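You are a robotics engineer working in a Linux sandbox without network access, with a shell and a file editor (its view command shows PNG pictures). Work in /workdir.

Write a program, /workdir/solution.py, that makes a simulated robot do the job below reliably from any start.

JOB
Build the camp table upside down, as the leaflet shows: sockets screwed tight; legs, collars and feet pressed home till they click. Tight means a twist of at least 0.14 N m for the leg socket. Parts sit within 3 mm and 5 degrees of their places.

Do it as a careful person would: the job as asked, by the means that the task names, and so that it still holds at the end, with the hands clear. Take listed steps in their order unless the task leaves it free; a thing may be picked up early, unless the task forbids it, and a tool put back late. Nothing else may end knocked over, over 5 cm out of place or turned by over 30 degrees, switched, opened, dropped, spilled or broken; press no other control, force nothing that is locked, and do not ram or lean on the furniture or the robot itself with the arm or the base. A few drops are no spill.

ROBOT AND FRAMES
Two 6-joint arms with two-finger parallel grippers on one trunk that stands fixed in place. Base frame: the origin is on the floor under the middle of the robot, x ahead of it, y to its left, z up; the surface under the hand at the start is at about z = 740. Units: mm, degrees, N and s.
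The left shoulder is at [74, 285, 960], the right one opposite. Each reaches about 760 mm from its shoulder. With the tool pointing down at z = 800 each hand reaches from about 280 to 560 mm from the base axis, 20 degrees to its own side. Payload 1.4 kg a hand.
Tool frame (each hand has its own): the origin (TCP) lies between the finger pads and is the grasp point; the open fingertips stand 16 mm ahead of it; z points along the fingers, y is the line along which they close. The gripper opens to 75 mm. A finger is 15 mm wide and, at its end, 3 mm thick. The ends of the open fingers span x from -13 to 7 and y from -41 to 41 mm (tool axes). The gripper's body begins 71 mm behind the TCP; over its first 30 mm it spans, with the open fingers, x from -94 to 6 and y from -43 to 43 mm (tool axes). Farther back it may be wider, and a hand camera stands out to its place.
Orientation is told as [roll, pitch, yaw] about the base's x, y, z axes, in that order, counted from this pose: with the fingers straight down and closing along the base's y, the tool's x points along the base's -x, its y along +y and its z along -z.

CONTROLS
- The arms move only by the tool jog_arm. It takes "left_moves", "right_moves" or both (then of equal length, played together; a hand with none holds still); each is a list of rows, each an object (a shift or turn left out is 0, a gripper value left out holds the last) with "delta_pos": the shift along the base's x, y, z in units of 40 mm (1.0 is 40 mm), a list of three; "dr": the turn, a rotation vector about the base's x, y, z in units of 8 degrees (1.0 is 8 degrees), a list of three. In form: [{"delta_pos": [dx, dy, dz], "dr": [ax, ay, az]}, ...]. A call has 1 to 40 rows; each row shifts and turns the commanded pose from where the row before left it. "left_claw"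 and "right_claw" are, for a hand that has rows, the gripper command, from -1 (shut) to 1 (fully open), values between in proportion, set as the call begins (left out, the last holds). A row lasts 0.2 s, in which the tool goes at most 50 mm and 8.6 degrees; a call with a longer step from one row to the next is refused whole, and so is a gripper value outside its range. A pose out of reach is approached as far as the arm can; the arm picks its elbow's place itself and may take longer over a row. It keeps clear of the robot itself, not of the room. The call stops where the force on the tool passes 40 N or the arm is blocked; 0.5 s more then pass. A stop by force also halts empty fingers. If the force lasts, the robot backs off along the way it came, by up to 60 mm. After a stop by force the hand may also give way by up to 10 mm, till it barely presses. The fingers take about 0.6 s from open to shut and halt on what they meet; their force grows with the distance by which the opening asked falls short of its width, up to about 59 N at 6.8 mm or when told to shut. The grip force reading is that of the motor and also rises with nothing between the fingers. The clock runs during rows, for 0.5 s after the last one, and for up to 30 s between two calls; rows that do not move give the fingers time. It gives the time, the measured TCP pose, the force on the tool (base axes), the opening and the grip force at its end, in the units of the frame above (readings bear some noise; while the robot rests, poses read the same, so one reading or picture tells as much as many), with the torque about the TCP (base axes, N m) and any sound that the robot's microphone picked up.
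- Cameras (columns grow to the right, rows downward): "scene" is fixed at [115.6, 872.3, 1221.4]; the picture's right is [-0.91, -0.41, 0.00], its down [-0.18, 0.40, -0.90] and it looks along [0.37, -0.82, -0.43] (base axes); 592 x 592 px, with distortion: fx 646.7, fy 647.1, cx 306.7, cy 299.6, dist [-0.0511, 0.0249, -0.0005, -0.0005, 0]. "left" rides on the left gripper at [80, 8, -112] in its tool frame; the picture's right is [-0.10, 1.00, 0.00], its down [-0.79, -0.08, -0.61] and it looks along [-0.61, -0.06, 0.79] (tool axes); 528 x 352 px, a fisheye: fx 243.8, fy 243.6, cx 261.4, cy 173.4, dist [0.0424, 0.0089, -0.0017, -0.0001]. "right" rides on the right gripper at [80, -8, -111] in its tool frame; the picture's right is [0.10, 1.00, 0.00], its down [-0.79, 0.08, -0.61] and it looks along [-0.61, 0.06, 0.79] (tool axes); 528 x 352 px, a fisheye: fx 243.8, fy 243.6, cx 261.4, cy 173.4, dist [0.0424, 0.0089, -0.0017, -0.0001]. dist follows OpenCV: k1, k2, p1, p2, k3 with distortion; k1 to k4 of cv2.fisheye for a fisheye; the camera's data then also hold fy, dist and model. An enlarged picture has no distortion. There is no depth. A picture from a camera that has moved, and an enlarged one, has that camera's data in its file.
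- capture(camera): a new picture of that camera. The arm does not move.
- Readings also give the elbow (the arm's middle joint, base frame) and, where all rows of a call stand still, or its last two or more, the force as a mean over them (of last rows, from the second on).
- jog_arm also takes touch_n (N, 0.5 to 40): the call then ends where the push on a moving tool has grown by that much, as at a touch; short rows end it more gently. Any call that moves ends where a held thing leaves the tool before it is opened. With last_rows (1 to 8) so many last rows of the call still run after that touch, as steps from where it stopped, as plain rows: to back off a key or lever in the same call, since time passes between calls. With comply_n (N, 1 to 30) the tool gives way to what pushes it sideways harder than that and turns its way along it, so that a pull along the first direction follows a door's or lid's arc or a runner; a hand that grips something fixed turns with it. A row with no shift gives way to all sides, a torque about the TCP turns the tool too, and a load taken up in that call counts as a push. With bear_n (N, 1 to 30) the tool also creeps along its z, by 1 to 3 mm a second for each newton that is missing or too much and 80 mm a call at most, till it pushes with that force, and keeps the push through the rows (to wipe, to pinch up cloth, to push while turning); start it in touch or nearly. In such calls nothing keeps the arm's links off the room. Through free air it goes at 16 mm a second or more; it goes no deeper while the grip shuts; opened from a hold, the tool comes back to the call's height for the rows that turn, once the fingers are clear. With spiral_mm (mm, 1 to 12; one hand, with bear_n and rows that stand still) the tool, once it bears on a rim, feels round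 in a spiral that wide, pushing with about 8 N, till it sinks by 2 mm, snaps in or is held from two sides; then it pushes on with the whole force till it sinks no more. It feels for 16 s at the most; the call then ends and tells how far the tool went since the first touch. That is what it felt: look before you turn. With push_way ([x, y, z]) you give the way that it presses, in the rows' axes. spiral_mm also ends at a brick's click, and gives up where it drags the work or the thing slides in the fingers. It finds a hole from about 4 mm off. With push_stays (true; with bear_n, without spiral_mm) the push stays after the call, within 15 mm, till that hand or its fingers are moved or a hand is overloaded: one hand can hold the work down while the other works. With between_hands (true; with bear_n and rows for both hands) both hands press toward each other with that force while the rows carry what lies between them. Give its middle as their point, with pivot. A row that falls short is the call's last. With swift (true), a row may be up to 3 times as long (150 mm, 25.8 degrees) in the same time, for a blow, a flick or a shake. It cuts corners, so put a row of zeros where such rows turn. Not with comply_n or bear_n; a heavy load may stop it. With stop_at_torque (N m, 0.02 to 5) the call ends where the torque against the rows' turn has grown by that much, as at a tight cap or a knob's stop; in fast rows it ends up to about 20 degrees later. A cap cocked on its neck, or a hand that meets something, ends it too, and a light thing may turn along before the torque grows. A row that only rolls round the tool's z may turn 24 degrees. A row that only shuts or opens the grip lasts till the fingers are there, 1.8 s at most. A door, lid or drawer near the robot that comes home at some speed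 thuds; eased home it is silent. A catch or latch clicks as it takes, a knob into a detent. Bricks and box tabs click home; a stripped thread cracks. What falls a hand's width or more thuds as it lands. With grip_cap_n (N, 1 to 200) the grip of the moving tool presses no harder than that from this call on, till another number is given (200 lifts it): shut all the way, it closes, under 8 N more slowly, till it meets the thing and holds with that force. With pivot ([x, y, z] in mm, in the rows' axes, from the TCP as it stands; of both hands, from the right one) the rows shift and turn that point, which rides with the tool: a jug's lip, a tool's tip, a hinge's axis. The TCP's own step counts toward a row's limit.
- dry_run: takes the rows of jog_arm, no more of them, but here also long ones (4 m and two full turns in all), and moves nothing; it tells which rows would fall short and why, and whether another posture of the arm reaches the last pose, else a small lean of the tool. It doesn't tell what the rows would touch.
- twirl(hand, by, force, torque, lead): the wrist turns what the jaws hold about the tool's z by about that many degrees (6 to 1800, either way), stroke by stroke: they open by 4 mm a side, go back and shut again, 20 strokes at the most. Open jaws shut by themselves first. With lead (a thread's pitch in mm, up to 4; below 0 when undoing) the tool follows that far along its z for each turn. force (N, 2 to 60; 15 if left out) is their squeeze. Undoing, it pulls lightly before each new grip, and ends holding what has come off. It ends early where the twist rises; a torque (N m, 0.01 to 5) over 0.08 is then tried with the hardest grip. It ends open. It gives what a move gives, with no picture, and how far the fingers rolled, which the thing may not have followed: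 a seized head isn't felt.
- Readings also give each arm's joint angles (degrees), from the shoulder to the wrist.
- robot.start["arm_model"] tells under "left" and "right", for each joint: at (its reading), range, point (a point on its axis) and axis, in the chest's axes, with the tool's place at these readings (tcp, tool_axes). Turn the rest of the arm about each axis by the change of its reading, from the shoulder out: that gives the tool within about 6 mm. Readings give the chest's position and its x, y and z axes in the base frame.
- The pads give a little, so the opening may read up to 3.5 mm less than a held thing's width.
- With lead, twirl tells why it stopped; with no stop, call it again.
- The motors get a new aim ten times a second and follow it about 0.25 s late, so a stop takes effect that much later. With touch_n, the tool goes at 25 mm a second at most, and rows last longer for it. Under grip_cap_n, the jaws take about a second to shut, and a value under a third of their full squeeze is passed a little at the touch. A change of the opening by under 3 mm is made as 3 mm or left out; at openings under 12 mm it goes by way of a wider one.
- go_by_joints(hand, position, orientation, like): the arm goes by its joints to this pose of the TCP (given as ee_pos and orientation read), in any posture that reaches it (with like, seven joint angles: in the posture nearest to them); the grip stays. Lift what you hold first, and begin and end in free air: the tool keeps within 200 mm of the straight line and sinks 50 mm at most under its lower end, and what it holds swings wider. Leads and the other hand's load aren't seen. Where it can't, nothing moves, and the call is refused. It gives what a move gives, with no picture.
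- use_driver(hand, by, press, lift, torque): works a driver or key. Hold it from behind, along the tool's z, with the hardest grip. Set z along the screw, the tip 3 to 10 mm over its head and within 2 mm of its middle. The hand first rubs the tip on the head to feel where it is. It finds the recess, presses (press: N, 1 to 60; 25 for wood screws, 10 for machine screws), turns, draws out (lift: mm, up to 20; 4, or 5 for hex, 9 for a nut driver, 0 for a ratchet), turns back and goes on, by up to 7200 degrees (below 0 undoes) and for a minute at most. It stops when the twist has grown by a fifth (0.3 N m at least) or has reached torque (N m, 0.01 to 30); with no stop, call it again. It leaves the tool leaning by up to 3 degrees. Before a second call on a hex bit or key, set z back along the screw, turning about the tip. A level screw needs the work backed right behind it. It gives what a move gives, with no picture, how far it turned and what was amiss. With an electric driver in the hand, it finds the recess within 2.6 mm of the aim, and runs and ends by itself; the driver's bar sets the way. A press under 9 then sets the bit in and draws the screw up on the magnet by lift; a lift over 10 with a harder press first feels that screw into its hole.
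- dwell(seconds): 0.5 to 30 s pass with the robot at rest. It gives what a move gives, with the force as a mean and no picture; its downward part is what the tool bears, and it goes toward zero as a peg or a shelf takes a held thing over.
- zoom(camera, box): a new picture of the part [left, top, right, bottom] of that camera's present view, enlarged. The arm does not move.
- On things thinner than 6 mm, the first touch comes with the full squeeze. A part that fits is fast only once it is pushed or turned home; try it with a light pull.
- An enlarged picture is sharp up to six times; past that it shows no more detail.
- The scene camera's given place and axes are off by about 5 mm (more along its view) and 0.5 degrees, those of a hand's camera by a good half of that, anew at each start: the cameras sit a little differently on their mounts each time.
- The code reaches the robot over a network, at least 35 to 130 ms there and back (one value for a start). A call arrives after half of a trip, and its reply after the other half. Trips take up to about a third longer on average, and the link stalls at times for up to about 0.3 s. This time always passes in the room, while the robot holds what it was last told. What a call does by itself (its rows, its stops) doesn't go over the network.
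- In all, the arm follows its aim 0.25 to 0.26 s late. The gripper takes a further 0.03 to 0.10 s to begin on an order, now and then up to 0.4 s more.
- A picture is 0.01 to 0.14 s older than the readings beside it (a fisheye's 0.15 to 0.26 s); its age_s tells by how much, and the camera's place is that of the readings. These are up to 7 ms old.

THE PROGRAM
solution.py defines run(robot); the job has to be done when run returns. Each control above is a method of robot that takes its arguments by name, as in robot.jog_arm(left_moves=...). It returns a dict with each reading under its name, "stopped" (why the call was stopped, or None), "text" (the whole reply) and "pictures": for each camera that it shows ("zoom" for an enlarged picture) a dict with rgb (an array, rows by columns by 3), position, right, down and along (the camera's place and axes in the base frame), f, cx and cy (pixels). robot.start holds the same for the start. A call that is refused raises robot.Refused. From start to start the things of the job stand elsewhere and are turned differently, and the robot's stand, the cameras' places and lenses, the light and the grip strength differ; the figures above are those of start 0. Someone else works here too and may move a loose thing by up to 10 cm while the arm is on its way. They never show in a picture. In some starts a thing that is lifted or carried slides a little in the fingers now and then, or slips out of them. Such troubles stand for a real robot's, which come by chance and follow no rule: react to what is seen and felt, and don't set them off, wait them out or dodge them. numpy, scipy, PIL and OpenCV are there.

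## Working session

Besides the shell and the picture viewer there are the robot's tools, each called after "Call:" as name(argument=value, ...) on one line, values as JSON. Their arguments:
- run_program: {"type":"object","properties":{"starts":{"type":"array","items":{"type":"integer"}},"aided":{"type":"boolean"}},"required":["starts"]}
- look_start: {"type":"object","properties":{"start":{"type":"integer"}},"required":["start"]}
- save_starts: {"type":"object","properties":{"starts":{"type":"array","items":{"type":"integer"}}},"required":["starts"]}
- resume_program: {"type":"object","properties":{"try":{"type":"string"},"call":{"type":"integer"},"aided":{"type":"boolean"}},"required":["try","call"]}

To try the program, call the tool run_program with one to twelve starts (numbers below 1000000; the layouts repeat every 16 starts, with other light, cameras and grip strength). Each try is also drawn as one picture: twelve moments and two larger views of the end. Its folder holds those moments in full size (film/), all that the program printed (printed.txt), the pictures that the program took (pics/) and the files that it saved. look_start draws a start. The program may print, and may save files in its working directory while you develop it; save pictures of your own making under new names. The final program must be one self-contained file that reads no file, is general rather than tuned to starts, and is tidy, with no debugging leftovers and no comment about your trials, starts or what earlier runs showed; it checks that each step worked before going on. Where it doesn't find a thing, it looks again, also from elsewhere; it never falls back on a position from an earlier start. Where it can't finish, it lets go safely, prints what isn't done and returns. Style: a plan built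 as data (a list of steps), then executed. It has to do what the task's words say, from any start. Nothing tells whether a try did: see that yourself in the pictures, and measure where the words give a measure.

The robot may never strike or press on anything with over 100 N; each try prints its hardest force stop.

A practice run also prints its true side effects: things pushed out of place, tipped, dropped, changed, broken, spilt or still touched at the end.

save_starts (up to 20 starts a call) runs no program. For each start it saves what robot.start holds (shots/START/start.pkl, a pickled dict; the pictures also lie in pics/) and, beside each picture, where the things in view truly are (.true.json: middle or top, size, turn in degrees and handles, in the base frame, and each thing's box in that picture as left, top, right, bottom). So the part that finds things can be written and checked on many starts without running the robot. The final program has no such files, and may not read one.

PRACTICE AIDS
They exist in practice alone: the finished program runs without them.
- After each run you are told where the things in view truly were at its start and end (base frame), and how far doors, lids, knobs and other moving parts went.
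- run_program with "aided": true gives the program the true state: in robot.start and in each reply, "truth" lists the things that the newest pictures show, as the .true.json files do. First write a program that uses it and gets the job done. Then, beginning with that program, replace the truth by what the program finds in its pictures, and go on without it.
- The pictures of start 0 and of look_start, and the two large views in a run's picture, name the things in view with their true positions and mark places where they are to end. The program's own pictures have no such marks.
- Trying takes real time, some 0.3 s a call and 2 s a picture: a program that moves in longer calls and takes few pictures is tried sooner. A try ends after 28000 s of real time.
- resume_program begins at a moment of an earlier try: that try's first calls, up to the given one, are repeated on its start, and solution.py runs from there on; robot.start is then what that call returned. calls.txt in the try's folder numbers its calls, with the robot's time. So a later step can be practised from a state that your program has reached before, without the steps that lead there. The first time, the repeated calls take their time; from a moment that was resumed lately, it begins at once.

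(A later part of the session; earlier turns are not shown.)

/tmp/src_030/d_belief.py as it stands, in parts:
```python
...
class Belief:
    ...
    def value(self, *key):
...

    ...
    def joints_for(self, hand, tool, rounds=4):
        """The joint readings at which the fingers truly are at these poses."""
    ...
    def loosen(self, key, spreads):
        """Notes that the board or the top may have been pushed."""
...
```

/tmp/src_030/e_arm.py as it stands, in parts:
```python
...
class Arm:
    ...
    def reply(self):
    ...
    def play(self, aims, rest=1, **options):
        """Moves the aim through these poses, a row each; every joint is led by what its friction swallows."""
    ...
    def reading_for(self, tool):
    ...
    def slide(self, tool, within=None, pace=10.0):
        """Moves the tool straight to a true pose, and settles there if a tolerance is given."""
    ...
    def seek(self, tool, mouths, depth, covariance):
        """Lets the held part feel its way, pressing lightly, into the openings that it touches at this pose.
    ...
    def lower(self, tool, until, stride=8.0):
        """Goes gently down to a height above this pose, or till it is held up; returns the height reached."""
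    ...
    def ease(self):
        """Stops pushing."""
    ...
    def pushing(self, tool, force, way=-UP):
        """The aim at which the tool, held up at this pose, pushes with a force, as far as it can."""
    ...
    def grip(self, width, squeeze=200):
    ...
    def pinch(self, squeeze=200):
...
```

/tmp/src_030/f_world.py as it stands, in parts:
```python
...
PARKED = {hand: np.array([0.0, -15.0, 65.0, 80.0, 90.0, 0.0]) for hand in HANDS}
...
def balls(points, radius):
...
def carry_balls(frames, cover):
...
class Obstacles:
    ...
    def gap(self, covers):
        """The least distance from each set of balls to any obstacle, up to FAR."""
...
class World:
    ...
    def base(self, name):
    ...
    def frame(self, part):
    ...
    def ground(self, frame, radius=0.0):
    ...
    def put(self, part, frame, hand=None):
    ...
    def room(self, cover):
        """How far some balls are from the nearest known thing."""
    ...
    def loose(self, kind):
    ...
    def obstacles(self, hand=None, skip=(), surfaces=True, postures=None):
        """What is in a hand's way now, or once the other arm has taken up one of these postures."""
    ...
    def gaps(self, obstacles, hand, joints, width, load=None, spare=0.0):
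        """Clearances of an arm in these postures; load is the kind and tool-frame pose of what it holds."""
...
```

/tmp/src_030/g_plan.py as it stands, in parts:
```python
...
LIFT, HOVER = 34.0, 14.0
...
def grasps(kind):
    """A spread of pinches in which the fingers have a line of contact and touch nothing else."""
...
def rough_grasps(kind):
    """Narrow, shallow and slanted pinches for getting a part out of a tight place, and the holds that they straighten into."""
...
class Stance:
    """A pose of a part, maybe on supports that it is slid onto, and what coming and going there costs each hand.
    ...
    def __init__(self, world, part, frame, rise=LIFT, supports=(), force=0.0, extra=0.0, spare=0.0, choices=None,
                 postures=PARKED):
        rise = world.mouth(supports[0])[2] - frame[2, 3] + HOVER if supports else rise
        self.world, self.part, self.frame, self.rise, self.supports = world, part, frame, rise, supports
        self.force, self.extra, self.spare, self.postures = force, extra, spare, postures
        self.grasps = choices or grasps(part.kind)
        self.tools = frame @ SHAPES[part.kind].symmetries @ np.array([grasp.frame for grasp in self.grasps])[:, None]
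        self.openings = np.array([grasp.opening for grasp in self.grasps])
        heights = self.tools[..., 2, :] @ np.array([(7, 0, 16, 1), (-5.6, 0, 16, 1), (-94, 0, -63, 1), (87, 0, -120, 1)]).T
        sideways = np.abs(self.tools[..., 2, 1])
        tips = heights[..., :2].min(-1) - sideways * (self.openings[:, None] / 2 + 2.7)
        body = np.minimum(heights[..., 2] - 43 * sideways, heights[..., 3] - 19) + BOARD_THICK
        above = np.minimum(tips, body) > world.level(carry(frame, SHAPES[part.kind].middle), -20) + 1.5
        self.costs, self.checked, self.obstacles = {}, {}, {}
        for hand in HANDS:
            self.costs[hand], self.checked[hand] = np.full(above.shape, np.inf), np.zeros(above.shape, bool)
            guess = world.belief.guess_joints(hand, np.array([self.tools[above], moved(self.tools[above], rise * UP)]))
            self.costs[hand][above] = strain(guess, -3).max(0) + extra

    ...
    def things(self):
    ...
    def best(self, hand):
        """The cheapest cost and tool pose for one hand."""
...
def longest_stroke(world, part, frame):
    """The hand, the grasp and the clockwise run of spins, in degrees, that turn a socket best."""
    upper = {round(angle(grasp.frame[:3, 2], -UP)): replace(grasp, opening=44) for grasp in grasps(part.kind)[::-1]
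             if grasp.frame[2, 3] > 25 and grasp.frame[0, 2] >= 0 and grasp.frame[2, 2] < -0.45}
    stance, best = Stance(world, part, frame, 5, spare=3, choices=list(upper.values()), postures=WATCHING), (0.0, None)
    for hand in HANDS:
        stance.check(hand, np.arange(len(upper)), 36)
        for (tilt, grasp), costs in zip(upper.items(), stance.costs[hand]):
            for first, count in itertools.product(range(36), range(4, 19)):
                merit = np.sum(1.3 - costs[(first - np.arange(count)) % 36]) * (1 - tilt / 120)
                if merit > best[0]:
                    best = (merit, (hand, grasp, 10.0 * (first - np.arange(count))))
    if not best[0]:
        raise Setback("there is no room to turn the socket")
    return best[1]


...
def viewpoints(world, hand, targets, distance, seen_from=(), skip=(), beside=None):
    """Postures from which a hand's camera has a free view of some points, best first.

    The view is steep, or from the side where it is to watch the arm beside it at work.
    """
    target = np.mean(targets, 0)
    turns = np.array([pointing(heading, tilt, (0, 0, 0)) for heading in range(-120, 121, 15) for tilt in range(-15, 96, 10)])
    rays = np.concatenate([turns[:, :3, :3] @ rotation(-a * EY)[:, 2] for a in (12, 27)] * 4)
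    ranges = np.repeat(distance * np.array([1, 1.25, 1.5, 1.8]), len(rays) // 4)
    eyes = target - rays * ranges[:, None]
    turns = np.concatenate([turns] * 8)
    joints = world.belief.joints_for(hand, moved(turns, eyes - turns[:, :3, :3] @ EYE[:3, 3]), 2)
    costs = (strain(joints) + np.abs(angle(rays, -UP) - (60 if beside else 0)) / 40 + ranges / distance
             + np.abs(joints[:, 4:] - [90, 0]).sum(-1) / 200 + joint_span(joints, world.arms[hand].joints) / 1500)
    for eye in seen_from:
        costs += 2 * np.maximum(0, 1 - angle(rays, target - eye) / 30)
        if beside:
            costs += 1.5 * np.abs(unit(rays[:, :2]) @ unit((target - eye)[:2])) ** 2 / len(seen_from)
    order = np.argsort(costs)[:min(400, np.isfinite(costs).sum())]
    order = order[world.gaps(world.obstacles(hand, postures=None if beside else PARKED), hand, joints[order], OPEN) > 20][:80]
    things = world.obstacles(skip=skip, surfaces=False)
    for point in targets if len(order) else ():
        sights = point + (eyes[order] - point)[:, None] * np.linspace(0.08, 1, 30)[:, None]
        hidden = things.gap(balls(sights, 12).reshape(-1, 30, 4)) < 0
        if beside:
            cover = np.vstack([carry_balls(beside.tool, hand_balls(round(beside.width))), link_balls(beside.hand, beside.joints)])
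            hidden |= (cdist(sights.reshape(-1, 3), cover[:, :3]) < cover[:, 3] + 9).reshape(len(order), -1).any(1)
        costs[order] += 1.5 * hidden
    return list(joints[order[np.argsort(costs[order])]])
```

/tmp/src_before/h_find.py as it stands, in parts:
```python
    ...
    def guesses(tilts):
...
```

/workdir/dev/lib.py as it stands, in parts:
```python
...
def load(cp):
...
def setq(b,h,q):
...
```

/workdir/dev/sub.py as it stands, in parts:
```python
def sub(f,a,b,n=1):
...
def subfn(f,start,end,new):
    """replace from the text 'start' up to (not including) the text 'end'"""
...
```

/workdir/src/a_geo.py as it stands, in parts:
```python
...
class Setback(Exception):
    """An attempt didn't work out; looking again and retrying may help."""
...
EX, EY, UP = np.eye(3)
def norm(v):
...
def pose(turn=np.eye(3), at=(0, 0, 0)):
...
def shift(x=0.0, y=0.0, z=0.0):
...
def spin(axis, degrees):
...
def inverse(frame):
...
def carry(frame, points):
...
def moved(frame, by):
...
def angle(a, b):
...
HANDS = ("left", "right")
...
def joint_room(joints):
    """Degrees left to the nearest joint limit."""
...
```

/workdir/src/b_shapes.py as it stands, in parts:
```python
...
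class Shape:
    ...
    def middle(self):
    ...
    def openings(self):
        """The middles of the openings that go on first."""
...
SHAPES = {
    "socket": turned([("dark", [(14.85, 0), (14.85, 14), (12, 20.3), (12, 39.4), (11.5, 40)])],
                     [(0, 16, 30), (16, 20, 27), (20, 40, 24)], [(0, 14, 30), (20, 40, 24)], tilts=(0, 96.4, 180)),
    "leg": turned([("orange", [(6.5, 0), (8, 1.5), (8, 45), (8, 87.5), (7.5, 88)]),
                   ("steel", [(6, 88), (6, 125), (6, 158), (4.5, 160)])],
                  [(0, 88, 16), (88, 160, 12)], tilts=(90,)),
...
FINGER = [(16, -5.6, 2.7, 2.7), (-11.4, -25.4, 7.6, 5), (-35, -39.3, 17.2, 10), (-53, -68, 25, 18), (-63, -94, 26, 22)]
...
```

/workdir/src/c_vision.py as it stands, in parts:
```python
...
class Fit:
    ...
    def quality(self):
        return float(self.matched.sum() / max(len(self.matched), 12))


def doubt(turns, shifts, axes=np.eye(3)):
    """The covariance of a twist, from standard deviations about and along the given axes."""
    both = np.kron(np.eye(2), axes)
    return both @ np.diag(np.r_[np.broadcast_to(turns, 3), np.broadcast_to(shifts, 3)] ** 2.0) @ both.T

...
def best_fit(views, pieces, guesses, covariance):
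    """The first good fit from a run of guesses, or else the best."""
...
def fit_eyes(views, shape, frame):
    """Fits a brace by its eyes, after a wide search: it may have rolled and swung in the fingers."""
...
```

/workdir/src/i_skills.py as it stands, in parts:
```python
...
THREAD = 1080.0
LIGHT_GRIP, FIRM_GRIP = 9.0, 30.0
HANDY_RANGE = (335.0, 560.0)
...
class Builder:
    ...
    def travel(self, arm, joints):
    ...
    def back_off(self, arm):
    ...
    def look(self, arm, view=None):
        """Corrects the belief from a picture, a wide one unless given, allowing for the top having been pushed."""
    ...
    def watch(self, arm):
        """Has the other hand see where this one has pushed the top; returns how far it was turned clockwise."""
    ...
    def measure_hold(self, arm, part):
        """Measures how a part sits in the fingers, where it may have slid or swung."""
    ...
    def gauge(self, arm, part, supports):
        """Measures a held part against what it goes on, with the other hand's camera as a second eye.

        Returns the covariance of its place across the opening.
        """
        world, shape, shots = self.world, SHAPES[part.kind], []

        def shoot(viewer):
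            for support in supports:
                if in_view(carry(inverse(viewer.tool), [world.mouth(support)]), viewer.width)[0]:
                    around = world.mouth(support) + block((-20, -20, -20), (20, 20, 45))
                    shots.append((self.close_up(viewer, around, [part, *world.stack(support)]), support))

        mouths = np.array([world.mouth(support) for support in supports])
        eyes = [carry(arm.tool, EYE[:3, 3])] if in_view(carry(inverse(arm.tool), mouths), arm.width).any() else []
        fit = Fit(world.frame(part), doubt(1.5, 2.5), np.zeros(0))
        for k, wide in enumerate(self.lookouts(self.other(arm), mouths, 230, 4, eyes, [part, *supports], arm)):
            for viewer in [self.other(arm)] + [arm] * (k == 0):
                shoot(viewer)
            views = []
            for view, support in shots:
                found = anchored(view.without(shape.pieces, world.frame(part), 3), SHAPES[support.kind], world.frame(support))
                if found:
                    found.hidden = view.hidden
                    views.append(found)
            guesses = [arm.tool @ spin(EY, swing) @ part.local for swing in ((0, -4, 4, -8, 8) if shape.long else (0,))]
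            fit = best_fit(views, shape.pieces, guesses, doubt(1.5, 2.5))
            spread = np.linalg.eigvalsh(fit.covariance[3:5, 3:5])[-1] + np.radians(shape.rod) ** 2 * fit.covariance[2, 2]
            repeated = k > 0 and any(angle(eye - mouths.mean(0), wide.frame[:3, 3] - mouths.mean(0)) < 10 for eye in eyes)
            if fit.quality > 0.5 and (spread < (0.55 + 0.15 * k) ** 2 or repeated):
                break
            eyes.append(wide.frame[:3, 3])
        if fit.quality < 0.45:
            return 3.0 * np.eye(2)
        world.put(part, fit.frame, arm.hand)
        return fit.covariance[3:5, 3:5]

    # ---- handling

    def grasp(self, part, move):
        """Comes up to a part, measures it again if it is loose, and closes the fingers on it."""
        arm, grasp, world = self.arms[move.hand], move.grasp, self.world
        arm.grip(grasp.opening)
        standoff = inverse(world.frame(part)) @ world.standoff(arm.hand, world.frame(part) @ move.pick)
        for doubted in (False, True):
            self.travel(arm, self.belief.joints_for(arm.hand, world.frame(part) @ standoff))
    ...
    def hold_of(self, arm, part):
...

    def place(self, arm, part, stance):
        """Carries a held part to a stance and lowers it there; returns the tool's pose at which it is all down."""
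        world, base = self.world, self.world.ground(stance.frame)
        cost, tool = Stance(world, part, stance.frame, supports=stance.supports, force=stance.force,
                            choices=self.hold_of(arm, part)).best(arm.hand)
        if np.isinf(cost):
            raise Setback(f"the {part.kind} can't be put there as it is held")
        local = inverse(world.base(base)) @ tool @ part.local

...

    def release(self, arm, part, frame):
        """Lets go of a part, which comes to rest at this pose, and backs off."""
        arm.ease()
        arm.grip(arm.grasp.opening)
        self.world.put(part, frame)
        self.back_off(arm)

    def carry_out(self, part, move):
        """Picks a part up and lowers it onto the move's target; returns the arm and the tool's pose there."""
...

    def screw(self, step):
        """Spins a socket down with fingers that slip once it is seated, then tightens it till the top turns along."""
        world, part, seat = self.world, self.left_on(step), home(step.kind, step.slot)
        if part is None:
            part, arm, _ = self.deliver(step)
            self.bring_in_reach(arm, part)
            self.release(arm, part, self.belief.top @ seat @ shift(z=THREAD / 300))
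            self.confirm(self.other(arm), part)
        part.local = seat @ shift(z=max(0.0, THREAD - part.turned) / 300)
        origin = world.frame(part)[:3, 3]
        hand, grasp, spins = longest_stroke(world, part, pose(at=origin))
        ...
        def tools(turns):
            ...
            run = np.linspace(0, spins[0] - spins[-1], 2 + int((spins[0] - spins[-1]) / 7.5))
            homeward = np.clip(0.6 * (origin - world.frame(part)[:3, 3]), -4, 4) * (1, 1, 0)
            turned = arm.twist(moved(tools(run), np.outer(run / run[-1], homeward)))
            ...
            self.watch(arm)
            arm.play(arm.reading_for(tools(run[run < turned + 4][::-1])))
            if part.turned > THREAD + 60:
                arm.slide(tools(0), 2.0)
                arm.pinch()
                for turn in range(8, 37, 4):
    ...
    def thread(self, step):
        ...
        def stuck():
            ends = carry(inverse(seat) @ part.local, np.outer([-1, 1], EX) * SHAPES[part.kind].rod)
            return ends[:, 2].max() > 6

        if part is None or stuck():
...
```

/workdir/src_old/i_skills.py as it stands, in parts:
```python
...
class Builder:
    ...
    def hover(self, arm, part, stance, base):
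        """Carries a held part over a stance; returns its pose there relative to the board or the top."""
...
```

```bash
cd /workdir; cat > /tmp/ed.py <<'EOF'
exec(open('/workdir/dev/sub.py').read())
sub('i_skills.py','''        Returns the covariance of its place across the opening.
''','''        Returns the covariance of its least certain opening's place, seen from above.
''')
sub('i_skills.py','''        fit = Fit(world.frame(part), doubt(1.5, 2.5), np.zeros(0))
        for k, wide''','''        fit = covariance = None
        for k, wide''')
subfn('i_skills.py','            guesses = [arm.tool @ spin(EY, swing)','    # ---- handling','''            guesses = [arm.tool @ spin(EY, swing) @ part.local for swing in ((0, -4, 4, -8, 8) if shape.long else (0,))]
            fit = fit_eyes(views, shape, guesses[0]) if shape.rod else best_fit(views, shape.pieces, guesses, doubt(1.5, 2.5))
            covariance = max((fit.scatter(opening) for opening in shape.openings), key=np.trace)
            repeated = k > 0 and any(angle(eye - mouths.mean(0), wide.frame[:3, 3] - mouths.mean(0)) < 10 for eye in eyes)
            if fit.quality > 0.5 and (np.linalg.eigvalsh(covariance)[-1] < (0.55 + 0.15 * k) ** 2 or repeated):
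                break
            eyes.append(wide.frame[:3, 3])
        if fit is None or fit.quality < 0.45:
            return 3.0 * np.eye(2)
        world.put(part, fit.frame, arm.hand)
        return covariance

''')
sub('c_vision.py','''        return float(self.matched.sum() / max(len(self.matched), 12))
''','''        return float(self.matched.sum() / max(len(self.matched), 12))

    def scatter(self, lever):
        """The covariance, seen from above, of the point that lies at this offset from the pivot in the shape's axes."""
        slopes = np.c_[np.radians(np.cross(np.eye(3), self.frame[:3, :3] @ lever)).T, np.eye(3)][:2]
        return slopes @ self.covariance @ slopes.T
''')
subfn('i_skills.py','    def place(self, arm, part, stance):','    def release(self','''    def hover(self, arm, part, stance):
        """Carries a held part to over a stance; returns the tool's pose as a function of the part's height above it."""
        world = self.world
        cost, tool = Stance(world, part, world.frame(stance), supports=stance.supports, force=stance.force,
                            choices=self.hold_of(arm, part)).best(arm.hand)
        if np.isinf(cost):
            raise Setback(f"the {part.kind} can't be put there as it is held")
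        local = inverse(world.base(stance.base)) @ tool @ part.local

        def above(height):
            return moved(world.base(stance.base) @ local, height * UP) @ inverse(part.local)

        self.travel(arm, self.belief.joints_for(arm.hand, above(stance.rise)))
        part.refuge = (stance.base, local, stance.supports[0].slot if stance.supports else None)
        self.look(arm)
        self.measure_hold(arm, part)
        arm.slide(above(stance.rise if stance.supports else 5), 2.5 if stance.supports else 2.0)
        return above

    def place(self, arm, part, stance):
        """Lowers a held part into a stance; returns the tool's pose at which it is all down."""
        above = self.hover(arm, part, stance)
        if not stance.supports:
            arm.lower(above(0), -1)
            return above(0)
        mouth, stop = stance.rise - HOVER, THREAD / 300 if part.kind == "socket" else -1
        for _ in range(3):
            axis = part.local[:3, 2]
            covariance = self.gauge(arm, part, stance.supports)
            if angle(axis, part.local[:3, 2]) > 12:
                above = self.hover(arm, part, stance)
                covariance = self.gauge(arm, part, stance.supports)
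            arm.slide(above(mouth + 3.5), 1.3)
            mouths = np.array([self.world.mouth(support) for support in stance.supports])
            if arm.seek(above(mouth), mouths, min(6, 0.45 * (mouth - stop)), covariance):
                part.slot = stance.supports[0].slot
                if arm.lower(above(0), stop) < mouth - min(25, (mouth - stop) / 2):
                    return above(0)
            arm.ease()
            arm.slide(above(stance.rise + 10 * bool(SHAPES[part.kind].rod)), 2.5)
            part.slot = None
            self.belief.loosen("top", [0.7, 2, 2])
        raise Setback(f"the {part.kind} didn't go on")

''')
sub('g_plan.py','''        self.grasps = choices or grasps(part.kind)
''','''        self.base = world.ground(frame)
        self.local, self.grasps = inverse(world.base(self.base)) @ frame, choices or grasps(part.kind)
''')
sub('g_plan.py','''        hidden = things.gap(balls(sights, 12).reshape(-1, 30, 4)) < 0
''','''        hidden = things.gap(balls(sights, 12).reshape(-1, 30, 4)) < 0
        hidden |= angle(np.einsum("nji,nj->ni", turns[order, :3, :3], point - eyes[order]) * [1, 0, 1], UP) > 30
''')
subfn('i_skills.py','''            if part.turned > THREAD + 60:''','''        self.back_off(arm)

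    def press''','''            if part.turned > THREAD + 60:
                part.done, squeeze = self.tighten(arm, tools), min(squeeze + 2, 2 * LIGHT_GRIP)
''')
sub('i_skills.py','''    def screw(self, step):
        """Spins a socket down with fingers that slip once it is seated, then tightens it till the top turns along."""
''','''    def tighten(self, arm, tools):
        """Turns a socket on with the full grip; returns whether the top turned along or the wrist felt a firm stop."""
        arm.slide(tools(0), 2.0)
        arm.pinch()
        along, twists = [], [0.0]
        for turn in range(8, 37, 4):
            arm.play([arm.pushing(tools(turn), 1.5)])
            twists.append(arm.reply[arm.hand + "_moment"][2])
            along.append(self.watch(arm))
            if tight := along[-1] > 1.5 or sum(along) > 2.3 or min(twists[-2:]) > FIRM_TWIST:
                break
        arm.play([arm.reading_for(tools(turn))], rest=0)
        arm.grip(arm.grasp.opening)
        return tight

    def screw(self, step):
        """Spins a socket down with fingers that slip once it is seated, then tightens it."""
''')
sub('i_skills.py','LIGHT_GRIP, FIRM_GRIP = 9.0, 30.0','LIGHT_GRIP, FIRM_GRIP, FIRM_TWIST = 9.0, 30.0, 0.45')
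sub('i_skills.py','''            ends = carry(inverse(seat) @ part.local, np.outer([-1, 1], EX) * SHAPES[part.kind].rod)
            return ends[:, 2].max() > 6
''','''            return carry(inverse(seat) @ part.local, SHAPES[part.kind].openings)[:, 2].max() > 6
''')
EOF
python /tmp/ed.py; sed -n '/def screw/,/def press/p' src/i_skills.py; W=200 dev/o 030_start53 260 290 all | grep -v identify | tail -40
```

```text
    def screw(self, step):
        """Spins a socket down with fingers that slip once it is seated, then tightens it."""
        world, part, seat = self.world, self.left_on(step), home(step.kind, step.slot)
        if part is None:
            part, arm, _ = self.deliver(step)
            self.bring_in_reach(arm, part)
            self.release(arm, part, self.belief.top @ seat @ shift(z=THREAD / 300))
            self.confirm(self.other(arm), part)
        part.local = seat @ shift(z=max(0.0, THREAD - part.turned) / 300)
        origin = world.frame(part)[:3, 3]
        hand, grasp, spins = longest_stroke(world, part, pose(at=origin))
        arm = self.arms[hand]

        def tools(turns):
            return pose(at=world.frame(part)[:3, 3]) @ spin(UP, spins[0] - turns) @ grasp.frame

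        arm.grip(grasp.opening)
        self.travel(arm, self.belief.joints_for(hand, world.standoff(hand, tools(0))))
        self.park(self.other(arm), WATCHING)
        self.look(arm)
        arm.grasp, squeeze, most = grasp, LIGHT_GRIP, part.turned + 2 * THREAD
        while not part.done:
            if part.turned > most:
                raise Setback("the socket doesn't get tight")
            arm.slide(tools(0), 2.0)
            arm.pinch(squeeze)
            run = np.linspace(0, spins[0] - spins[-1], 2 + int((spins[0] - spins[-1]) / 7.5))
            homeward = np.clip(0.6 * (origin - world.frame(part)[:3, 3]), -4, 4) * (1, 1, 0)
            turned = arm.twist(moved(tools(run), np.outer(run / run[-1], homeward)))
            arm.grip(grasp.opening)
            part.turned += turned
            part.local = seat @ shift(z=max(0.0, THREAD - part.turned) / 300)
            self.watch(arm)
            arm.play(arm.reading_for(tools(run[run < turned + 4][::-1])))
            if part.turned > THREAD + 60:
                part.done, squeeze = self.tighten(arm, tools), min(squeeze + 2, 2 * LIGHT_GRIP)
        self.back_off(arm)

    def press(self, step):
[268 660] fit stud [492.3 82.3 769.9] tilt 0.0 q0.89 n35 moved [ 0. 0. -0. -0.8 0.6 1.9]
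[268 660] fit stud [493.1 81.7 768. ] tilt 0.0 q0.00 n0 moved [0. 0. 0. 0. 0. 0.]
[268 660] fit stud [494.5 81.8 768.6] tilt 0.0 q0.77 n35 moved [-0. -0. -0. 1.4 0.1 0.6]
[268 660] fit socket [493.8 82.3 781.2] tilt 0.5 q0.94 n146 moved [-0.4 0.3 0.2 -0.3 0.3 -0.3]
[268 660] sd [ 3.7 6.5 14.3 3.4 2. 6.6] eyes [-253. -7. 116.] [-177. -185. 120.]
[268 660] = [[0.1 0. ]
[271 664] seek [494.5 88.4 806.3] [[493.1 81.7 768. ]] 3.42 [[0.1 0. ]
[272 665] . seek [493.8 87.8 801.6] lag [ 0.3 0. -0.1 0.7 0.6 1.2] F [-1.5 0.9 0.1] Mz 0.0 w 23.0
[273 666] . seek [494.6 89. 801.4] lag [ 0.4 0. -0.3 -0.1 -0.6 -0.8] F [-1.5 -0.4 -0.1] Mz 0.0 w 23.0
[273 666] = True
[273 666] lower [494.5 88.4 795.1] 3.60
[274 667] = 3.10
[274 667] = [494.5 88.4 795.1]
[274 667] bring_in_reach left <socket left 0>
[274 667] release left <socket left 0> [493.1 81.7 760.4]
[275 668] . ease [494.9 88.1 798.7] lag [ 0.4 0.1 -0.2 0.2 0.9 -0.6] F [ 0.1 0.1 -0.6] Mz -0.01 w 23.0
[276 670] . grip [494.7 89.5 798.2] lag [ 0.4 -0.2 -0.2 0.4 -0.5 0. ] F [-0.5 0.4 0.7] Mz 0.0 w 38.0
[277 671] confirm right <socket top 0>
[278 671] obs r True tool/top moved [ 0. -0. 0.2 -0. -0.3 0.2] top [ -1.6 412.2 214.1] board [ 0.4 434.3 205. 750.8]
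[278 671] remeasure right <socket top 0>
[279 671] refit socket [493.8 81.1 781.4] tilt 0.0 q0.85 v1.0 moved [ 0. -0. -0. 0.3 -0.6 1. ]
[279 671] = True
[280 676] . grip [500.3 116.2 821.7] lag [-0. 0.1 0.1 -0.3 0.5 -0.5] F [-0.7 0.5 -1.1] Mz 0.03 w 44.0
[284 687] obs l True tool/top moved [-0. -0.1 -0.1 -0.2 0.5 0.4] top [ -1.5 412.1 213.8] board [ 0.4 434.4 204.9 751. ]
[286 691] . grip [491.6 79.4 793.7] lag [ 0. 0. 0. -0.2 -0.3 4.2] F [-0.2 -0.5 0.3] Mz 0.01 w 27.2
[286 691] SETBACK the left fingers didn't close on the part as they should
[286 691] FAILED _perform2 socket/0 the left fingers didn't close on the part as they should
[286 691] recover
[286 691] free_hand left
[287 692] . ease [491.9 79.5 793.5] lag [ 0. 0.1 0.1 -0.3 -0.1 0.2] F [ 0.9 -1. 2.7] Mz 0.02 w 27.2
[288 694] . grip [491.6 79.6 792.2] lag [ 0. 0.1 0. 0. -0.2 1.5] F [ 0.8 -0.8 0.9] Mz 0.04 w 44.2
[289 695] CHECKPOINT cp02 pics 131 cpu 329
[289 695] perform socket/2
[289 695] screw socket/2
[289 695] deliver socket/2
[289 695] route socket [ 632. -112.5 754.1] [] 0s
[289 695] route socket [ 477.8 -271.4 754.1] [M(right ga90+ w30 [-9.5 0. 5.6] S[437.3 -82.2 767.3]t96) M(left ga50- w24 [ 7.3 0. 34.7] S[323.8 86. 757. ]t0)] 2s
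[289 695] shift_aside <socket board None> M(right ga90+ w30 [-9.5 0. 5.6] S[437.3 -82.2 767.3]t96)
[289 695] grasp <socket board None> M(right ga90+ w30 [-9.5 0. 5.6] S[437.3 -82.2 767.3]t96)
[290 699] . grip [ 293.2 -246.6 1050.5] lag [-0. -0.1 -0. 0.2 -0.1 0.2] F [0.1 0.1 0.2] Mz -0.01 w 44.2
```

```bash
cd /workdir; python - <<'EOF'
exec(open('/workdir/dev/sub.py').read())
sub('g_plan.py','replace(grasp, opening=44) for','replace(grasp, width=27, opening=44) for')
EOF
cat dev/t20.py; cat dev/base.py; grep -n "collar" runs/030_start46/out.txt | head -20 | cut -c1-200; grep -l "" runs/*_start{14,30,5,21,37}/out.txt
```

```text
exec(open('/workdir/dev/base.py').read())
TT=pickle.load(open('/workdir/dev/TT.pkl','rb'))
R=pickle.load(open('/tmp/o0.pkl','rb'))+pickle.load(open('/tmp/o1.pkl','rb'))
def full(s):
    b=fake(s%16);W=b.world
    for k,c,t in TT.get(s,[]):
        if all(norm(W.middle(p)-carry(b.belief.board,c))>15 for p in W.parts):
            r=max([r for r in R if r['s']==s and r['kind']==k and norm(r['c']-c)<5],key=lambda r:r['q']);B=restore(s,undump(r['f'])[2])
            W.parts.append(Part(k,'board',inverse(B.belief.board)@r['fit'].frame))
    return b
for s in map(int,sys.argv[1:]):
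    b=full(s);W=b.world;print('start',s,KIT[s%16],flush=True)
    def shift_aside(part,m):
        print('    aside',part.kind,W.middle(part).round(),desc(b,m),flush=True);W.put(part,m.target.frame);part.slot=m.target.supports[0].slot if m.target.supports else None
    def carry_out(part,m):
        print('    final',part.kind,W.middle(part).round(),desc(b,m),flush=True);return None,None
    b.shift_aside=shift_aside;b.carry_out=carry_out;b.survey=lambda k:None
    b.fetch_early(PLAN)
    for step in PLAN:
        t=time.time();p=W.fitted(step.kind,step.slot);H=W.belief.top@home(step.kind,step.slot)
        try: p=p or b.deliver(step)[0]
        except Setback as e:
            print('  FAIL',step.kind,step.slot,e);p=(W.loose(step.kind) or [None])[0]
            if p is None: p=Part(step.kind);W.parts.append(p)
        W.put(p,H);p.slot=step.slot;p.done=True
        if time.time()-t>15: print('  slow',round(time.time()-t))
        if step.kind=='socket':
            try: st=longest_stroke(W,p,H);print('     stroke',st[0],round(angle(st[1].frame[:3,2],-UP)),st[2][0]-st[2][-1])
            except Setback as e: print('  FAIL',e)
exec(open('/workdir/dev/lib.py').read())
import sys,json,glob,time
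KIT={0:(435,50),1:(435,100),2:(535,0),3:(485,0),4:(535,100),5:(435,200),6:(485,50),7:(535,-50),8:(485,50),9:(385,100),10:(485,50),11:(435,0),12:(535,-50),13:(385,0),14:(385,50),15:(435,50)}
NAMES={'leg socket':'socket','lock collar':'collar','rubber foot':'foot','table leg':'leg','long brace':'long brace','short brace':'short brace'}
def truth_frame(t):
    k=NAMES[t['name']]
    return k,pose(at=t['centre'])@spin(UP,t['yaw']-90*(k not in('long brace','short brace')))@spin(EY,t['tilt'])@shift(*-SHAPES[k].middle)
def fake(s):
    d=pickle.load(open(f'/workdir/shots/{s}/start.pkl','rb'));b=Builder(_Fake(d));b.belief.begin(np.array([0,*KIT[s%16],751.]));W=b.world;seen={}
    for h in HANDS: setq(b,h,PARKED[h])
    for f in glob.glob(f'/workdir/shots/{s}/pics/*.true.json'):
        for t in json.load(open(f))['things']:
            if NAMES[t['name']] in('socket','collar','foot'): seen[tuple(t['centre'])]=truth_frame(t)
    for k,F in seen.values(): p=Part(k,'board',None);W.put(p,F);W.parts.append(p)
    return b
def desc(b,m):
    g=m.grasp.frame;F=m.target.frame;_,tool=Stance(b.world,m.target.part,F,supports=m.target.supports,force=m.target.force,choices=[m.grasp]).best(m.hand)
    f=f" Fmax {MOST_LAG/lag(m.hand,backward(m.hand,tool),1):.0f}" if m.target.force else ''
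    return f"{m.hand[0]} pt{angle(m.pick[:3,2],-UP):.0f} ga{angle(g[:3,2],-UP):.0f} w{m.grasp.width:.0f} > {F[:3,3].round(0).astype(int).tolist()} t{angle(F[:3,2],UP):.0f}{f};"
def restore(s,state):
    d=pickle.load(open(f'/workdir/shots/{s%16}/start.pkl','rb'));b=Builder(_Fake(d));bel,parts,reply=state
    vars(b.belief).update(bel);b.world.parts=[Part(**p) for p in parts];b.link.reply={**d,**reply};return b
def truths(s):
    out=[]
    for f in glob.glob(f'/workdir/shots/{s%16}/pics/*.true.json'):
        for t in json.load(open(f))['things']:
            if NAMES[t['name']] in('socket','collar','foot'): out.append((NAMES[t['name']],tuple(np.array(t['centre'])-[*KIT[s%16],751]),t['tilt']))
    return sorted(set(out))
18:[29 48] survey {'socket': 4, 'leg': 4, 'long brace': 2, 'short brace': 2, 'collar': 4, 'foot': 4}
28:[39 52]     identify [223.    0.1 753.4] ['collar'] -> collar [219.1   5.9 749.8] tilt 42 q0.99
30:[41 52]     identify [ 454.6 -288.2  753.4] ['collar'] -> collar [ 453.3 -286.6  755.4] tilt 0 q0.87
33:[44 52]     identify [ 317.  -153.8  753.4] ['collar'] -> collar [ 317.8 -155.   755.4] tilt 0 q0.62
43:[54 98]     identify [ 375.2 -275.   753.5] ['collar'] -> collar [ 375.6 -277.6  755.5] tilt 0 q0.64
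80:[83 207]   make_room [<collar board None>]
81:[83 207]     SETBACK no collar can be reached
82:[83 207]   FAILED g [<collar board None>] no collar can be reached
84:[83 207]   make_room [<collar board None>]
85:[83 207]     SETBACK no collar can be reached
86:[83 207]   FAILED g [<collar board None>] no collar can be reached
88:[83 207]   make_room [<collar board None>]
89:[83 207]     SETBACK no collar can be reached
90:[83 207]   FAILED g [<collar board None>] no collar can be reached
92:[83 207]   make_room [<collar board None>]
93:[83 207]     SETBACK no collar can be reached
94:[83 207]   FAILED g [<collar board None>] no collar can be reached
1090:[918 1726]   survey {'socket': 4, 'leg': 4, 'long brace': 2, 'short brace': 2, 'collar': 4, 'foot': 4}
runs/027_start30/out.txt
runs/027_start21/out.txt
runs/028_start37/out.txtgrep: runs/*_start14/out.txt: No such file or directory
grep: runs/*_start5/out.txt: No such file or directory
```

```bash
cd /workdir; grep -n "collar" runs/027_start30/out.txt | grep -E "route|make_room|shift_aside|FAILED" | head -20 | cut -c1-220; tail -3 runs/027_start30/out.txt; cat > dev/w1.py <<'EOF'
exec(open('/workdir/dev/base.py').read())
b=load('030_start46/cp00.pkl');W=b.world
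for h in HANDS: setq(b,h,PARKED[h])
p=min(W.loose('collar'),key=lambda p:W.middle(p)[0]);F=W.frame(p)
print(W.middle(p),F[:3,2],b.belief.value('board'),[ (q.kind,W.middle(q).round()) for q in W.parts if norm(W.middle(q)-W.middle(p))<150])
for name,ch in(('normal',None),('rough',rough_grasps('collar')[0])):
    S=Stance(W,p,F,choices=ch)
    for h in HANDS:
        print(name,h,'hopeful',np.isfinite(S.costs[h]).sum(),'best',S.best(h)[0])
        S2=Stance(W,p,F,choices=ch);idx=np.argwhere(np.isfinite(S2.costs[h]))
        if len(idx):
            T=S2.tools[idx[:,0],idx[:,1]];q=b.belief.joints_for(h,T,2);room=joint_room(q)
            ob=W.obstacles(h,[p],postures=PARKED)
            g=np.array([W.gaps(ob,h,q[k:k+1],S2.openings[idx[k,0]])[0] for k in range(len(q))])
            ok=room>3
            print('  reach ok',ok.sum(),'gap best',np.sort(g[ok])[::-1][:10])
            for k in np.argsort(-np.where(ok,g,-99))[:4]:
                print('   ',g[k].round(1),room[k].round(1),'tilt',angle(T[k][:3,2],-UP).round(),T[k][:3,2],T[k][:3,1],q[k].round())
EOF
OMP_NUM_THREADS=1 python dev/w1.py; ls runs/030_start46/dbg | grep "0039"
```

```text
[136 138]   suspect [497.7 475.2 754.6] socket
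[136 138] CHECKPOINT cp00 pics 107 cpu 35
[136 138] END pics 107 cpu 35
[219.72   7.   750.45] [-0.67 -0.01  0.74] [ -0.05 386.23  49.38 750.02] [('stud', array([301., -83., 762.])), ('collar', array([220.,   7., 750.]))]
normal left hopeful 61 best inf
  reach ok 57 gap best [ -0.85  -9.48  -9.5   -9.68 -20.35 -20.59 -21.61 -22.13 -23.37 -23.88]
    -0.8 27.8 tilt 28.0 [-0.47  0.01 -0.88] [-0.    1.    0.02] [46. 55. 87. 60. 72. 47.]
    -9.5 16.7 tilt 38.0 [-0.61  0.01 -0.79] [-0.    1.    0.02] [44. 64. 76. 71. 66. 42.]
    -9.5 18.7 tilt 38.0 [-0.61  0.01 -0.79] [-0.    1.    0.02] [45. 63. 79. 69. 66. 43.]
    -9.7 28.5 tilt 39.0 [-0.6  -0.16 -0.78] [-0.13  0.99 -0.1 ] [41. 58. 88. 60. 60. 44.]
normal right hopeful 59 best inf
  reach ok 54 gap best [ -0.84  -9.48  -9.5   -9.68 -20.35 -20.59 -21.61 -22.13 -23.37 -23.88]
    -0.8 30.9 tilt 28.0 [-0.47  0.01 -0.88] [-0.    1.    0.02] [47. 55. 87. 57. 66. 44.]
    -9.5 19.6 tilt 38.0 [-0.61  0.01 -0.79] [-0.    1.    0.02] [45. 64. 76. 68. 61. 38.]
    -9.5 21.6 tilt 38.0 [-0.61  0.01 -0.79] [-0.    1.    0.02] [46. 63. 79. 66. 60. 39.]
    -9.7 7.5 tilt 39.0 [-0.6  -0.16 -0.78] [-0.13  0.99 -0.1 ] [48. 71. 63. 80. 67. 37.]
rough left hopeful 701 best inf
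  reach ok 660 gap best [ 1.23  1.2   1.07  1.03  0.81  0.64  0.26  0.11  0.1  -0.07]
    1.2 27.2 tilt 28.0 [-0.47  0.01 -0.88] [-0.    1.    0.02] [46. 55. 87. 61. 72. 47.]
    1.2 38.9 tilt 29.0 [-0.46 -0.15 -0.88] [-0.13  0.99 -0.1 ] [43. 49. 98. 49. 66. 50.]
    1.1 18.5 tilt 29.0 [-0.46  0.13 -0.88] [0.22 0.98 0.03] [49. 60. 77. 70. 75. 37.]
    1.0 18.3 tilt 25.0 [ 0.03  0.42 -0.91] [0.86 0.45 0.24] [ 66.  59.  75.  70. 102.  13.]
rough right hopeful 683 best inf
  reach ok 655 gap best [ 1.23  1.2   1.07  1.02  0.81  0.64  0.26  0.1   0.1  -0.07]
    1.2 30.4 tilt 28.0 [-0.47  0.01 -0.88] [-0.    1.    0.02] [47. 54. 87. 58. 66. 44.]
    1.2 18.9 tilt 29.0 [-0.46 -0.15 -0.88] [-0.13  0.99 -0.1 ] [50. 61. 75. 69. 72. 41.]
    1.1 39.4 tilt 29.0 [-0.46  0.13 -0.88] [0.22 0.98 0.03] [45. 50. 96. 49. 62. 54.]
    1.0 6.3 tilt 25.0 [ 0.03  0.42 -0.91] [0.86 0.45 0.24] [ 49.  25. 144. -11.  73. 112.]
0039_id_collar.jpg
```

```bash
cd /workdir; cat >> dev/w1.py <<'EOF'
print('----')
rng=np.random.default_rng(0);shape=SHAPES['collar'];sections=np.array(FINGER)[::-1]
line=balls(np.outer(np.arange(0.25,12,0.5),UP),0)
N=30000
tilt=rng.uniform(-140,140,N);sp=rng.uniform(0,360,N);dx=rng.uniform(-6,8,N);dz=rng.uniform(6,15,N)
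G=shift(0,0,6)@spin(UP,sp)@spin(EY,180-tilt)@pose(at=np.c_[-dx,0*dx,-dz])
x,_,z=np.moveaxis(carry_balls(inverse(G),line)[...,:3],-1,0)
inside=np.minimum(np.minimum(16-z,7-x),0.8*(x-np.interp(z,sections[:,0],sections[:,1])))
contact=np.sum(np.clip((inside-1)/3,0,1),-1)/2
T=F@G;keep=(contact>3)&(angle(T[:,:3,2],-UP)<50)
T,contact,dx,dz,tilt=T[keep],contact[keep],dx[keep],dz[keep],tilt[keep]
h='right';q=b.belief.joints_for(h,T,2);room=joint_room(q);ob=W.obstacles(h,[p],postures=PARKED)
g=np.where(room>3,W.gaps(ob,h,q,29),-99)
for k in np.argsort(-g)[:25]: print(g[k].round(1),'contact',contact[k].round(1),'mid in tool',dx[k].round(1),dz[k].round(1),'rel tilt',tilt[k].round(),T[k][:3,2],T[k][:3,1])
for gr in rough_grasps('collar')[0][3::7]: print(carry(inverse(gr.frame),shape.middle).round(1),angle(gr.frame[:3,2],-UP).round(),gr.cost.round(1),end=' | ')
EOF
OMP_NUM_THREADS=1 python dev/w1.py | sed -n '/----/,$p'
```

```text
----
4.8 contact 5.1 mid in tool -5.3 13.5 rel tilt -62.0 [-0.3  -0.26 -0.92] [-0.24  0.95 -0.2 ]
4.1 contact 3.8 mid in tool -5.1 14.6 rel tilt -59.0 [-0.27  0.25 -0.93] [0.2  0.96 0.2 ]
4.1 contact 5.1 mid in tool -4.4 13.8 rel tilt -62.0 [-0.29 -0.3  -0.91] [-0.26  0.94 -0.22]
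4.0 contact 5.3 mid in tool -5.0 13.3 rel tilt -70.0 [-0.46  0.05 -0.89] [0.02 1.   0.04]
3.9 contact 5.5 mid in tool -4.2 13.5 rel tilt -66.0 [-0.39 -0.14 -0.91] [-0.13  0.99 -0.1 ]
3.5 contact 7.2 mid in tool -3.5 12.5 rel tilt -58.0 [-0.26  0.   -0.96] [-0.01  1.    0.01]
3.5 contact 6.9 mid in tool -4.4 11.7 rel tilt -61.0 [-0.32 -0.05 -0.94] [-0.05  1.   -0.03]
3.3 contact 7.7 mid in tool -2.7 12.4 rel tilt -60.0 [-0.31  0.13 -0.94] [0.1  0.99 0.11]
3.0 contact 6.5 mid in tool -2.1 13.2 rel tilt -61.0 [-0.31  0.17 -0.94] [0.13 0.98 0.13]
2.9 contact 6.3 mid in tool -5.2 11.8 rel tilt -70.0 [-0.47  0.03 -0.88] [0.01 1.   0.03]
2.8 contact 6.6 mid in tool -2.9 13.1 rel tilt -65.0 [-0.38  0.15 -0.91] [0.11 0.99 0.11]
2.8 contact 7.6 mid in tool -4.9 9.9 rel tilt -65.0 [-0.39 -0.   -0.92] [-0.02  1.    0.  ]
2.6 contact 7.3 mid in tool -4.8 10.5 rel tilt -64.0 [-0.35 -0.21 -0.91] [-0.18  0.97 -0.15]
2.1 contact 6.6 mid in tool -5.1 11.5 rel tilt -66.0 [-0.39  0.22 -0.89] [0.16 0.97 0.17]
2.0 contact 4.1 mid in tool -1.3 14.2 rel tilt -67.0 [-0.41 -0.18 -0.89] [-0.16  0.98 -0.13]
2.0 contact 4.6 mid in tool -2.4 14.0 rel tilt -68.0 [-0.43 -0.01 -0.9 ] [-0.02  1.    0.  ]
2.0 contact 6.7 mid in tool -3.9 12.8 rel tilt -55.0 [-0.22 -0.02 -0.97] [-0.04  1.   -0.01]
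2.0 contact 7.8 mid in tool -5.0 9.5 rel tilt -62.0 [-0.34  0.12 -0.93] [0.09 0.99 0.1 ]
2.0 contact 7.0 mid in tool -2.9 12.8 rel tilt -69.0 [-0.45 -0.12 -0.88] [-0.11  0.99 -0.08]
1.9 contact 9.9 mid in tool -2.8 8.9 rel tilt -60.0 [-0.31 -0.03 -0.95] [-0.04  1.   -0.02]
1.8 contact 8.1 mid in tool -4.9 9.0 rel tilt -61.0 [-0.31  0.21 -0.93] [0.16 0.97 0.16]
1.8 contact 8.6 mid in tool -5.8 7.0 rel tilt -64.0 [-0.37  0.08 -0.92] [0.05 1.   0.07]
1.8 contact 5.5 mid in tool -3.4 13.8 rel tilt -56.0 [-0.23  0.11 -0.97] [0.08 0.99 0.1 ]
1.7 contact 8.1 mid in tool -5.4 8.3 rel tilt -62.0 [-0.35  0.04 -0.94] [0.02 1.   0.04]
1.7 contact 4.9 mid in tool -1.3 13.9 rel tilt -65.0 [-0.38 -0.09 -0.92] [-0.09  0.99 -0.06]
[-5.1  0.   3.4] 140.0 0.3 | [-2.7  0.   6.3] 140.0 0.3 | [-5.1  0.  -0.1] 140.0 0.3 | [-5.1  0.  -4.1] 140.0 0.3 | [-6.1  0.   4.4] 130.0 0.3 | [-3.2  0.   6.8] 130.0 0.3 | [-6.1  0.   0.9] 130.0 0.3 | [-3.2  0.   3.3] 130.0 0.3 | [-3.7  0.   7.4] 120.0 0.3 | [-6.9  0.   2. ] 120.0 0.3 | [-3.7  0.   3.9] 120.0 0.3 | [-6.9  0.  -2. ] 120.0 0.3 | [-2.2  0.   8.7] 110.0 0.3 | [-4.9  0.   4.2] 110.0 0.3 | [-7.5  0.  -0.7] 110.0 0.3 | [-4.   0.   0.6] 110.0 0.3 | [-3.2  0.   5.4] 100.0 0.3 | [-1.4  0.   9.3] 100.0 0.3 | [-6.   0.   0.9] 100.0 0.3 | [-2.3  0.   1.6] 100.0 0.3 | [-2.4  0.   6. ] 90.0 0.3 | [-4.2  0.   2. ] 90.0 0.3 | [-1.4  0.   9.5] 90.0 0.4 | [-0.5  0.   2. ] 90.0 0.4 | [-2.3  0.   6.4] 80.0 0.3 | [-3.2  0.   2.6] 80.0 0.3 | [-1.4  0.   9.7] 80.0 0.4 | [-7.   0.   3.2] 80.0 0.4 | [-3.1  0.   3.1] 70.0 0.3 | [-1.3  0.   6.5] 70.0 0.3 | [-0.4  0.   9.7] 70.0 0.4 | [0.4 0.  1.8] 70.0 0.4 | [-3.3  0.  13.5] 40.0 0.7 | [-4.   0.  12.9] 30.0 0.6 | [-2.7  0.  13.5] 20.0 0.7 | [-0.7  0.  13.7] 10.0 0.7 | [ 0.   0.  12.8] 0.0 0.6 | [ 0.7  0.  13.7] 10.0 0.7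 | [ 1.8  0.  14.4] 20.0 0.8 | [ 3.1  0.  14.8] 30.0 0.9 | [ 3.9  0.  14.2] 40.0 0.8 | [ 4.7  0.  13.4] 50.0 0.7 | [ 5.3  0.  12.6] 60.0 0.8 | [-2.2  0.   8.7] 70.0 0.3 | [-3.1  0.   4.9] 70.0 0.3 | [-6.6  0.   3.6] 70.0 0.3 | [-3.1  0.   0.9] 70.0 0.3 | [-3.2  0.   5.4] 80.0 0.3 | [-1.4  0.   9.3] 80.0 0.3 | [-3.2  0.   1.4] 80.0 0.3 | [-7.   0.   0.8] 80.0 0.3 | [-2.4  0.   6. ] 90.0 0.3 | [-3.3  0.   2. ] 90.0 0.3 | [-1.4  0.   9.5] 90.0 0.4 | [-7.1  0.   2. ] 90.0 0.4 | [-2.3  0.   6.4] 100.0 0.3 | [-3.2  0.   2.6] 100.0 0.3 | [-0.5  0.   9.6] 100.0 0.4 | [-7.   0.   3.2] 100.0 0.4 | [-3.1  0.   3.1] 110.0 0.3 | [-1.3  0.   6.5] 110.0 0.3 | [-0.4  0.   9.7] 110.0 0.4 | [0.4 0.  1.8] 110.0 0.4 | [-2.   0.   3.2] 120.0 0.3 | [-1.2  0.   6.7] 120.0 0.3 | [-0.4  0.   9.7] 120.0 0.4 | [-5.3  0.   5.1] 120.0 0.4 | [-1.1  0.   6.9] 130.0 0.3 | [-1.8  0.   3.5] 130.0 0.3 | [-0.4  0.   9.8] 130.0 0.4 | [1.1 0.  1.1] 130.0 0.4 | [-0.3  0.   6.4] 140.0 0.3 | [-0.9  0.   3.1] 140.0 0.3 | [-3.3  0.   6. ] 140.0 0.4 | [-0.3  0.   9.9] 140.0 0.4 | [-2.2  0.  12.2] 110.0 0.8 | [-4.2  0.  12.2] 110.0 0.8 | [-1.4  0.  12.8] 100.0 0.8 | [-3.4  0.  12.8] 100.0 0.8 | [-1.4  0.  13. ] 90.0 0.9 | [-3.4  0.  13. ] 90.0 0.9 | [-1.4  0.  13.2] 80.0 0.9 | [-3.4  0.  13.2] 80.0 0.9 | [-0.4  0.  13.2] 70.0 0.9 | [-2.4  0.  13.2] 70.0 0.9 | [-2.2  0.  12.2] 70.0 0.8 | [-4.2  0.  12.2] 70.0 0.8 | [-1.4  0.  12.8] 80.0 0.8 | [-3.4  0.  12.8] 80.0 0.8 | [-1.4  0.  13. ] 90.0 0.9 | [-3.4  0.  13. ] 90.0 0.9 | [-0.5  0.  13.1] 100.0 0.9 | [-2.5  0.  13.1] 100.0 0.9 | [-0.4  0.  13.2] 110.0 0.9 | [-2.4  0.  13.2] 110.0 0.9 | [-0.4  0.  13.2] 120.0 0.9 | [-2.4  0.  13.2] 120.0 0.9 | [-0.4  0.  13.3] 130.0 0.9 | [-2.4  0.  13.3] 130.0 0.9 | [-0.3  0.  13.4] 140.0 0.9 | [-2.3  0.  13.4] 140.0 0.9 | 
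```

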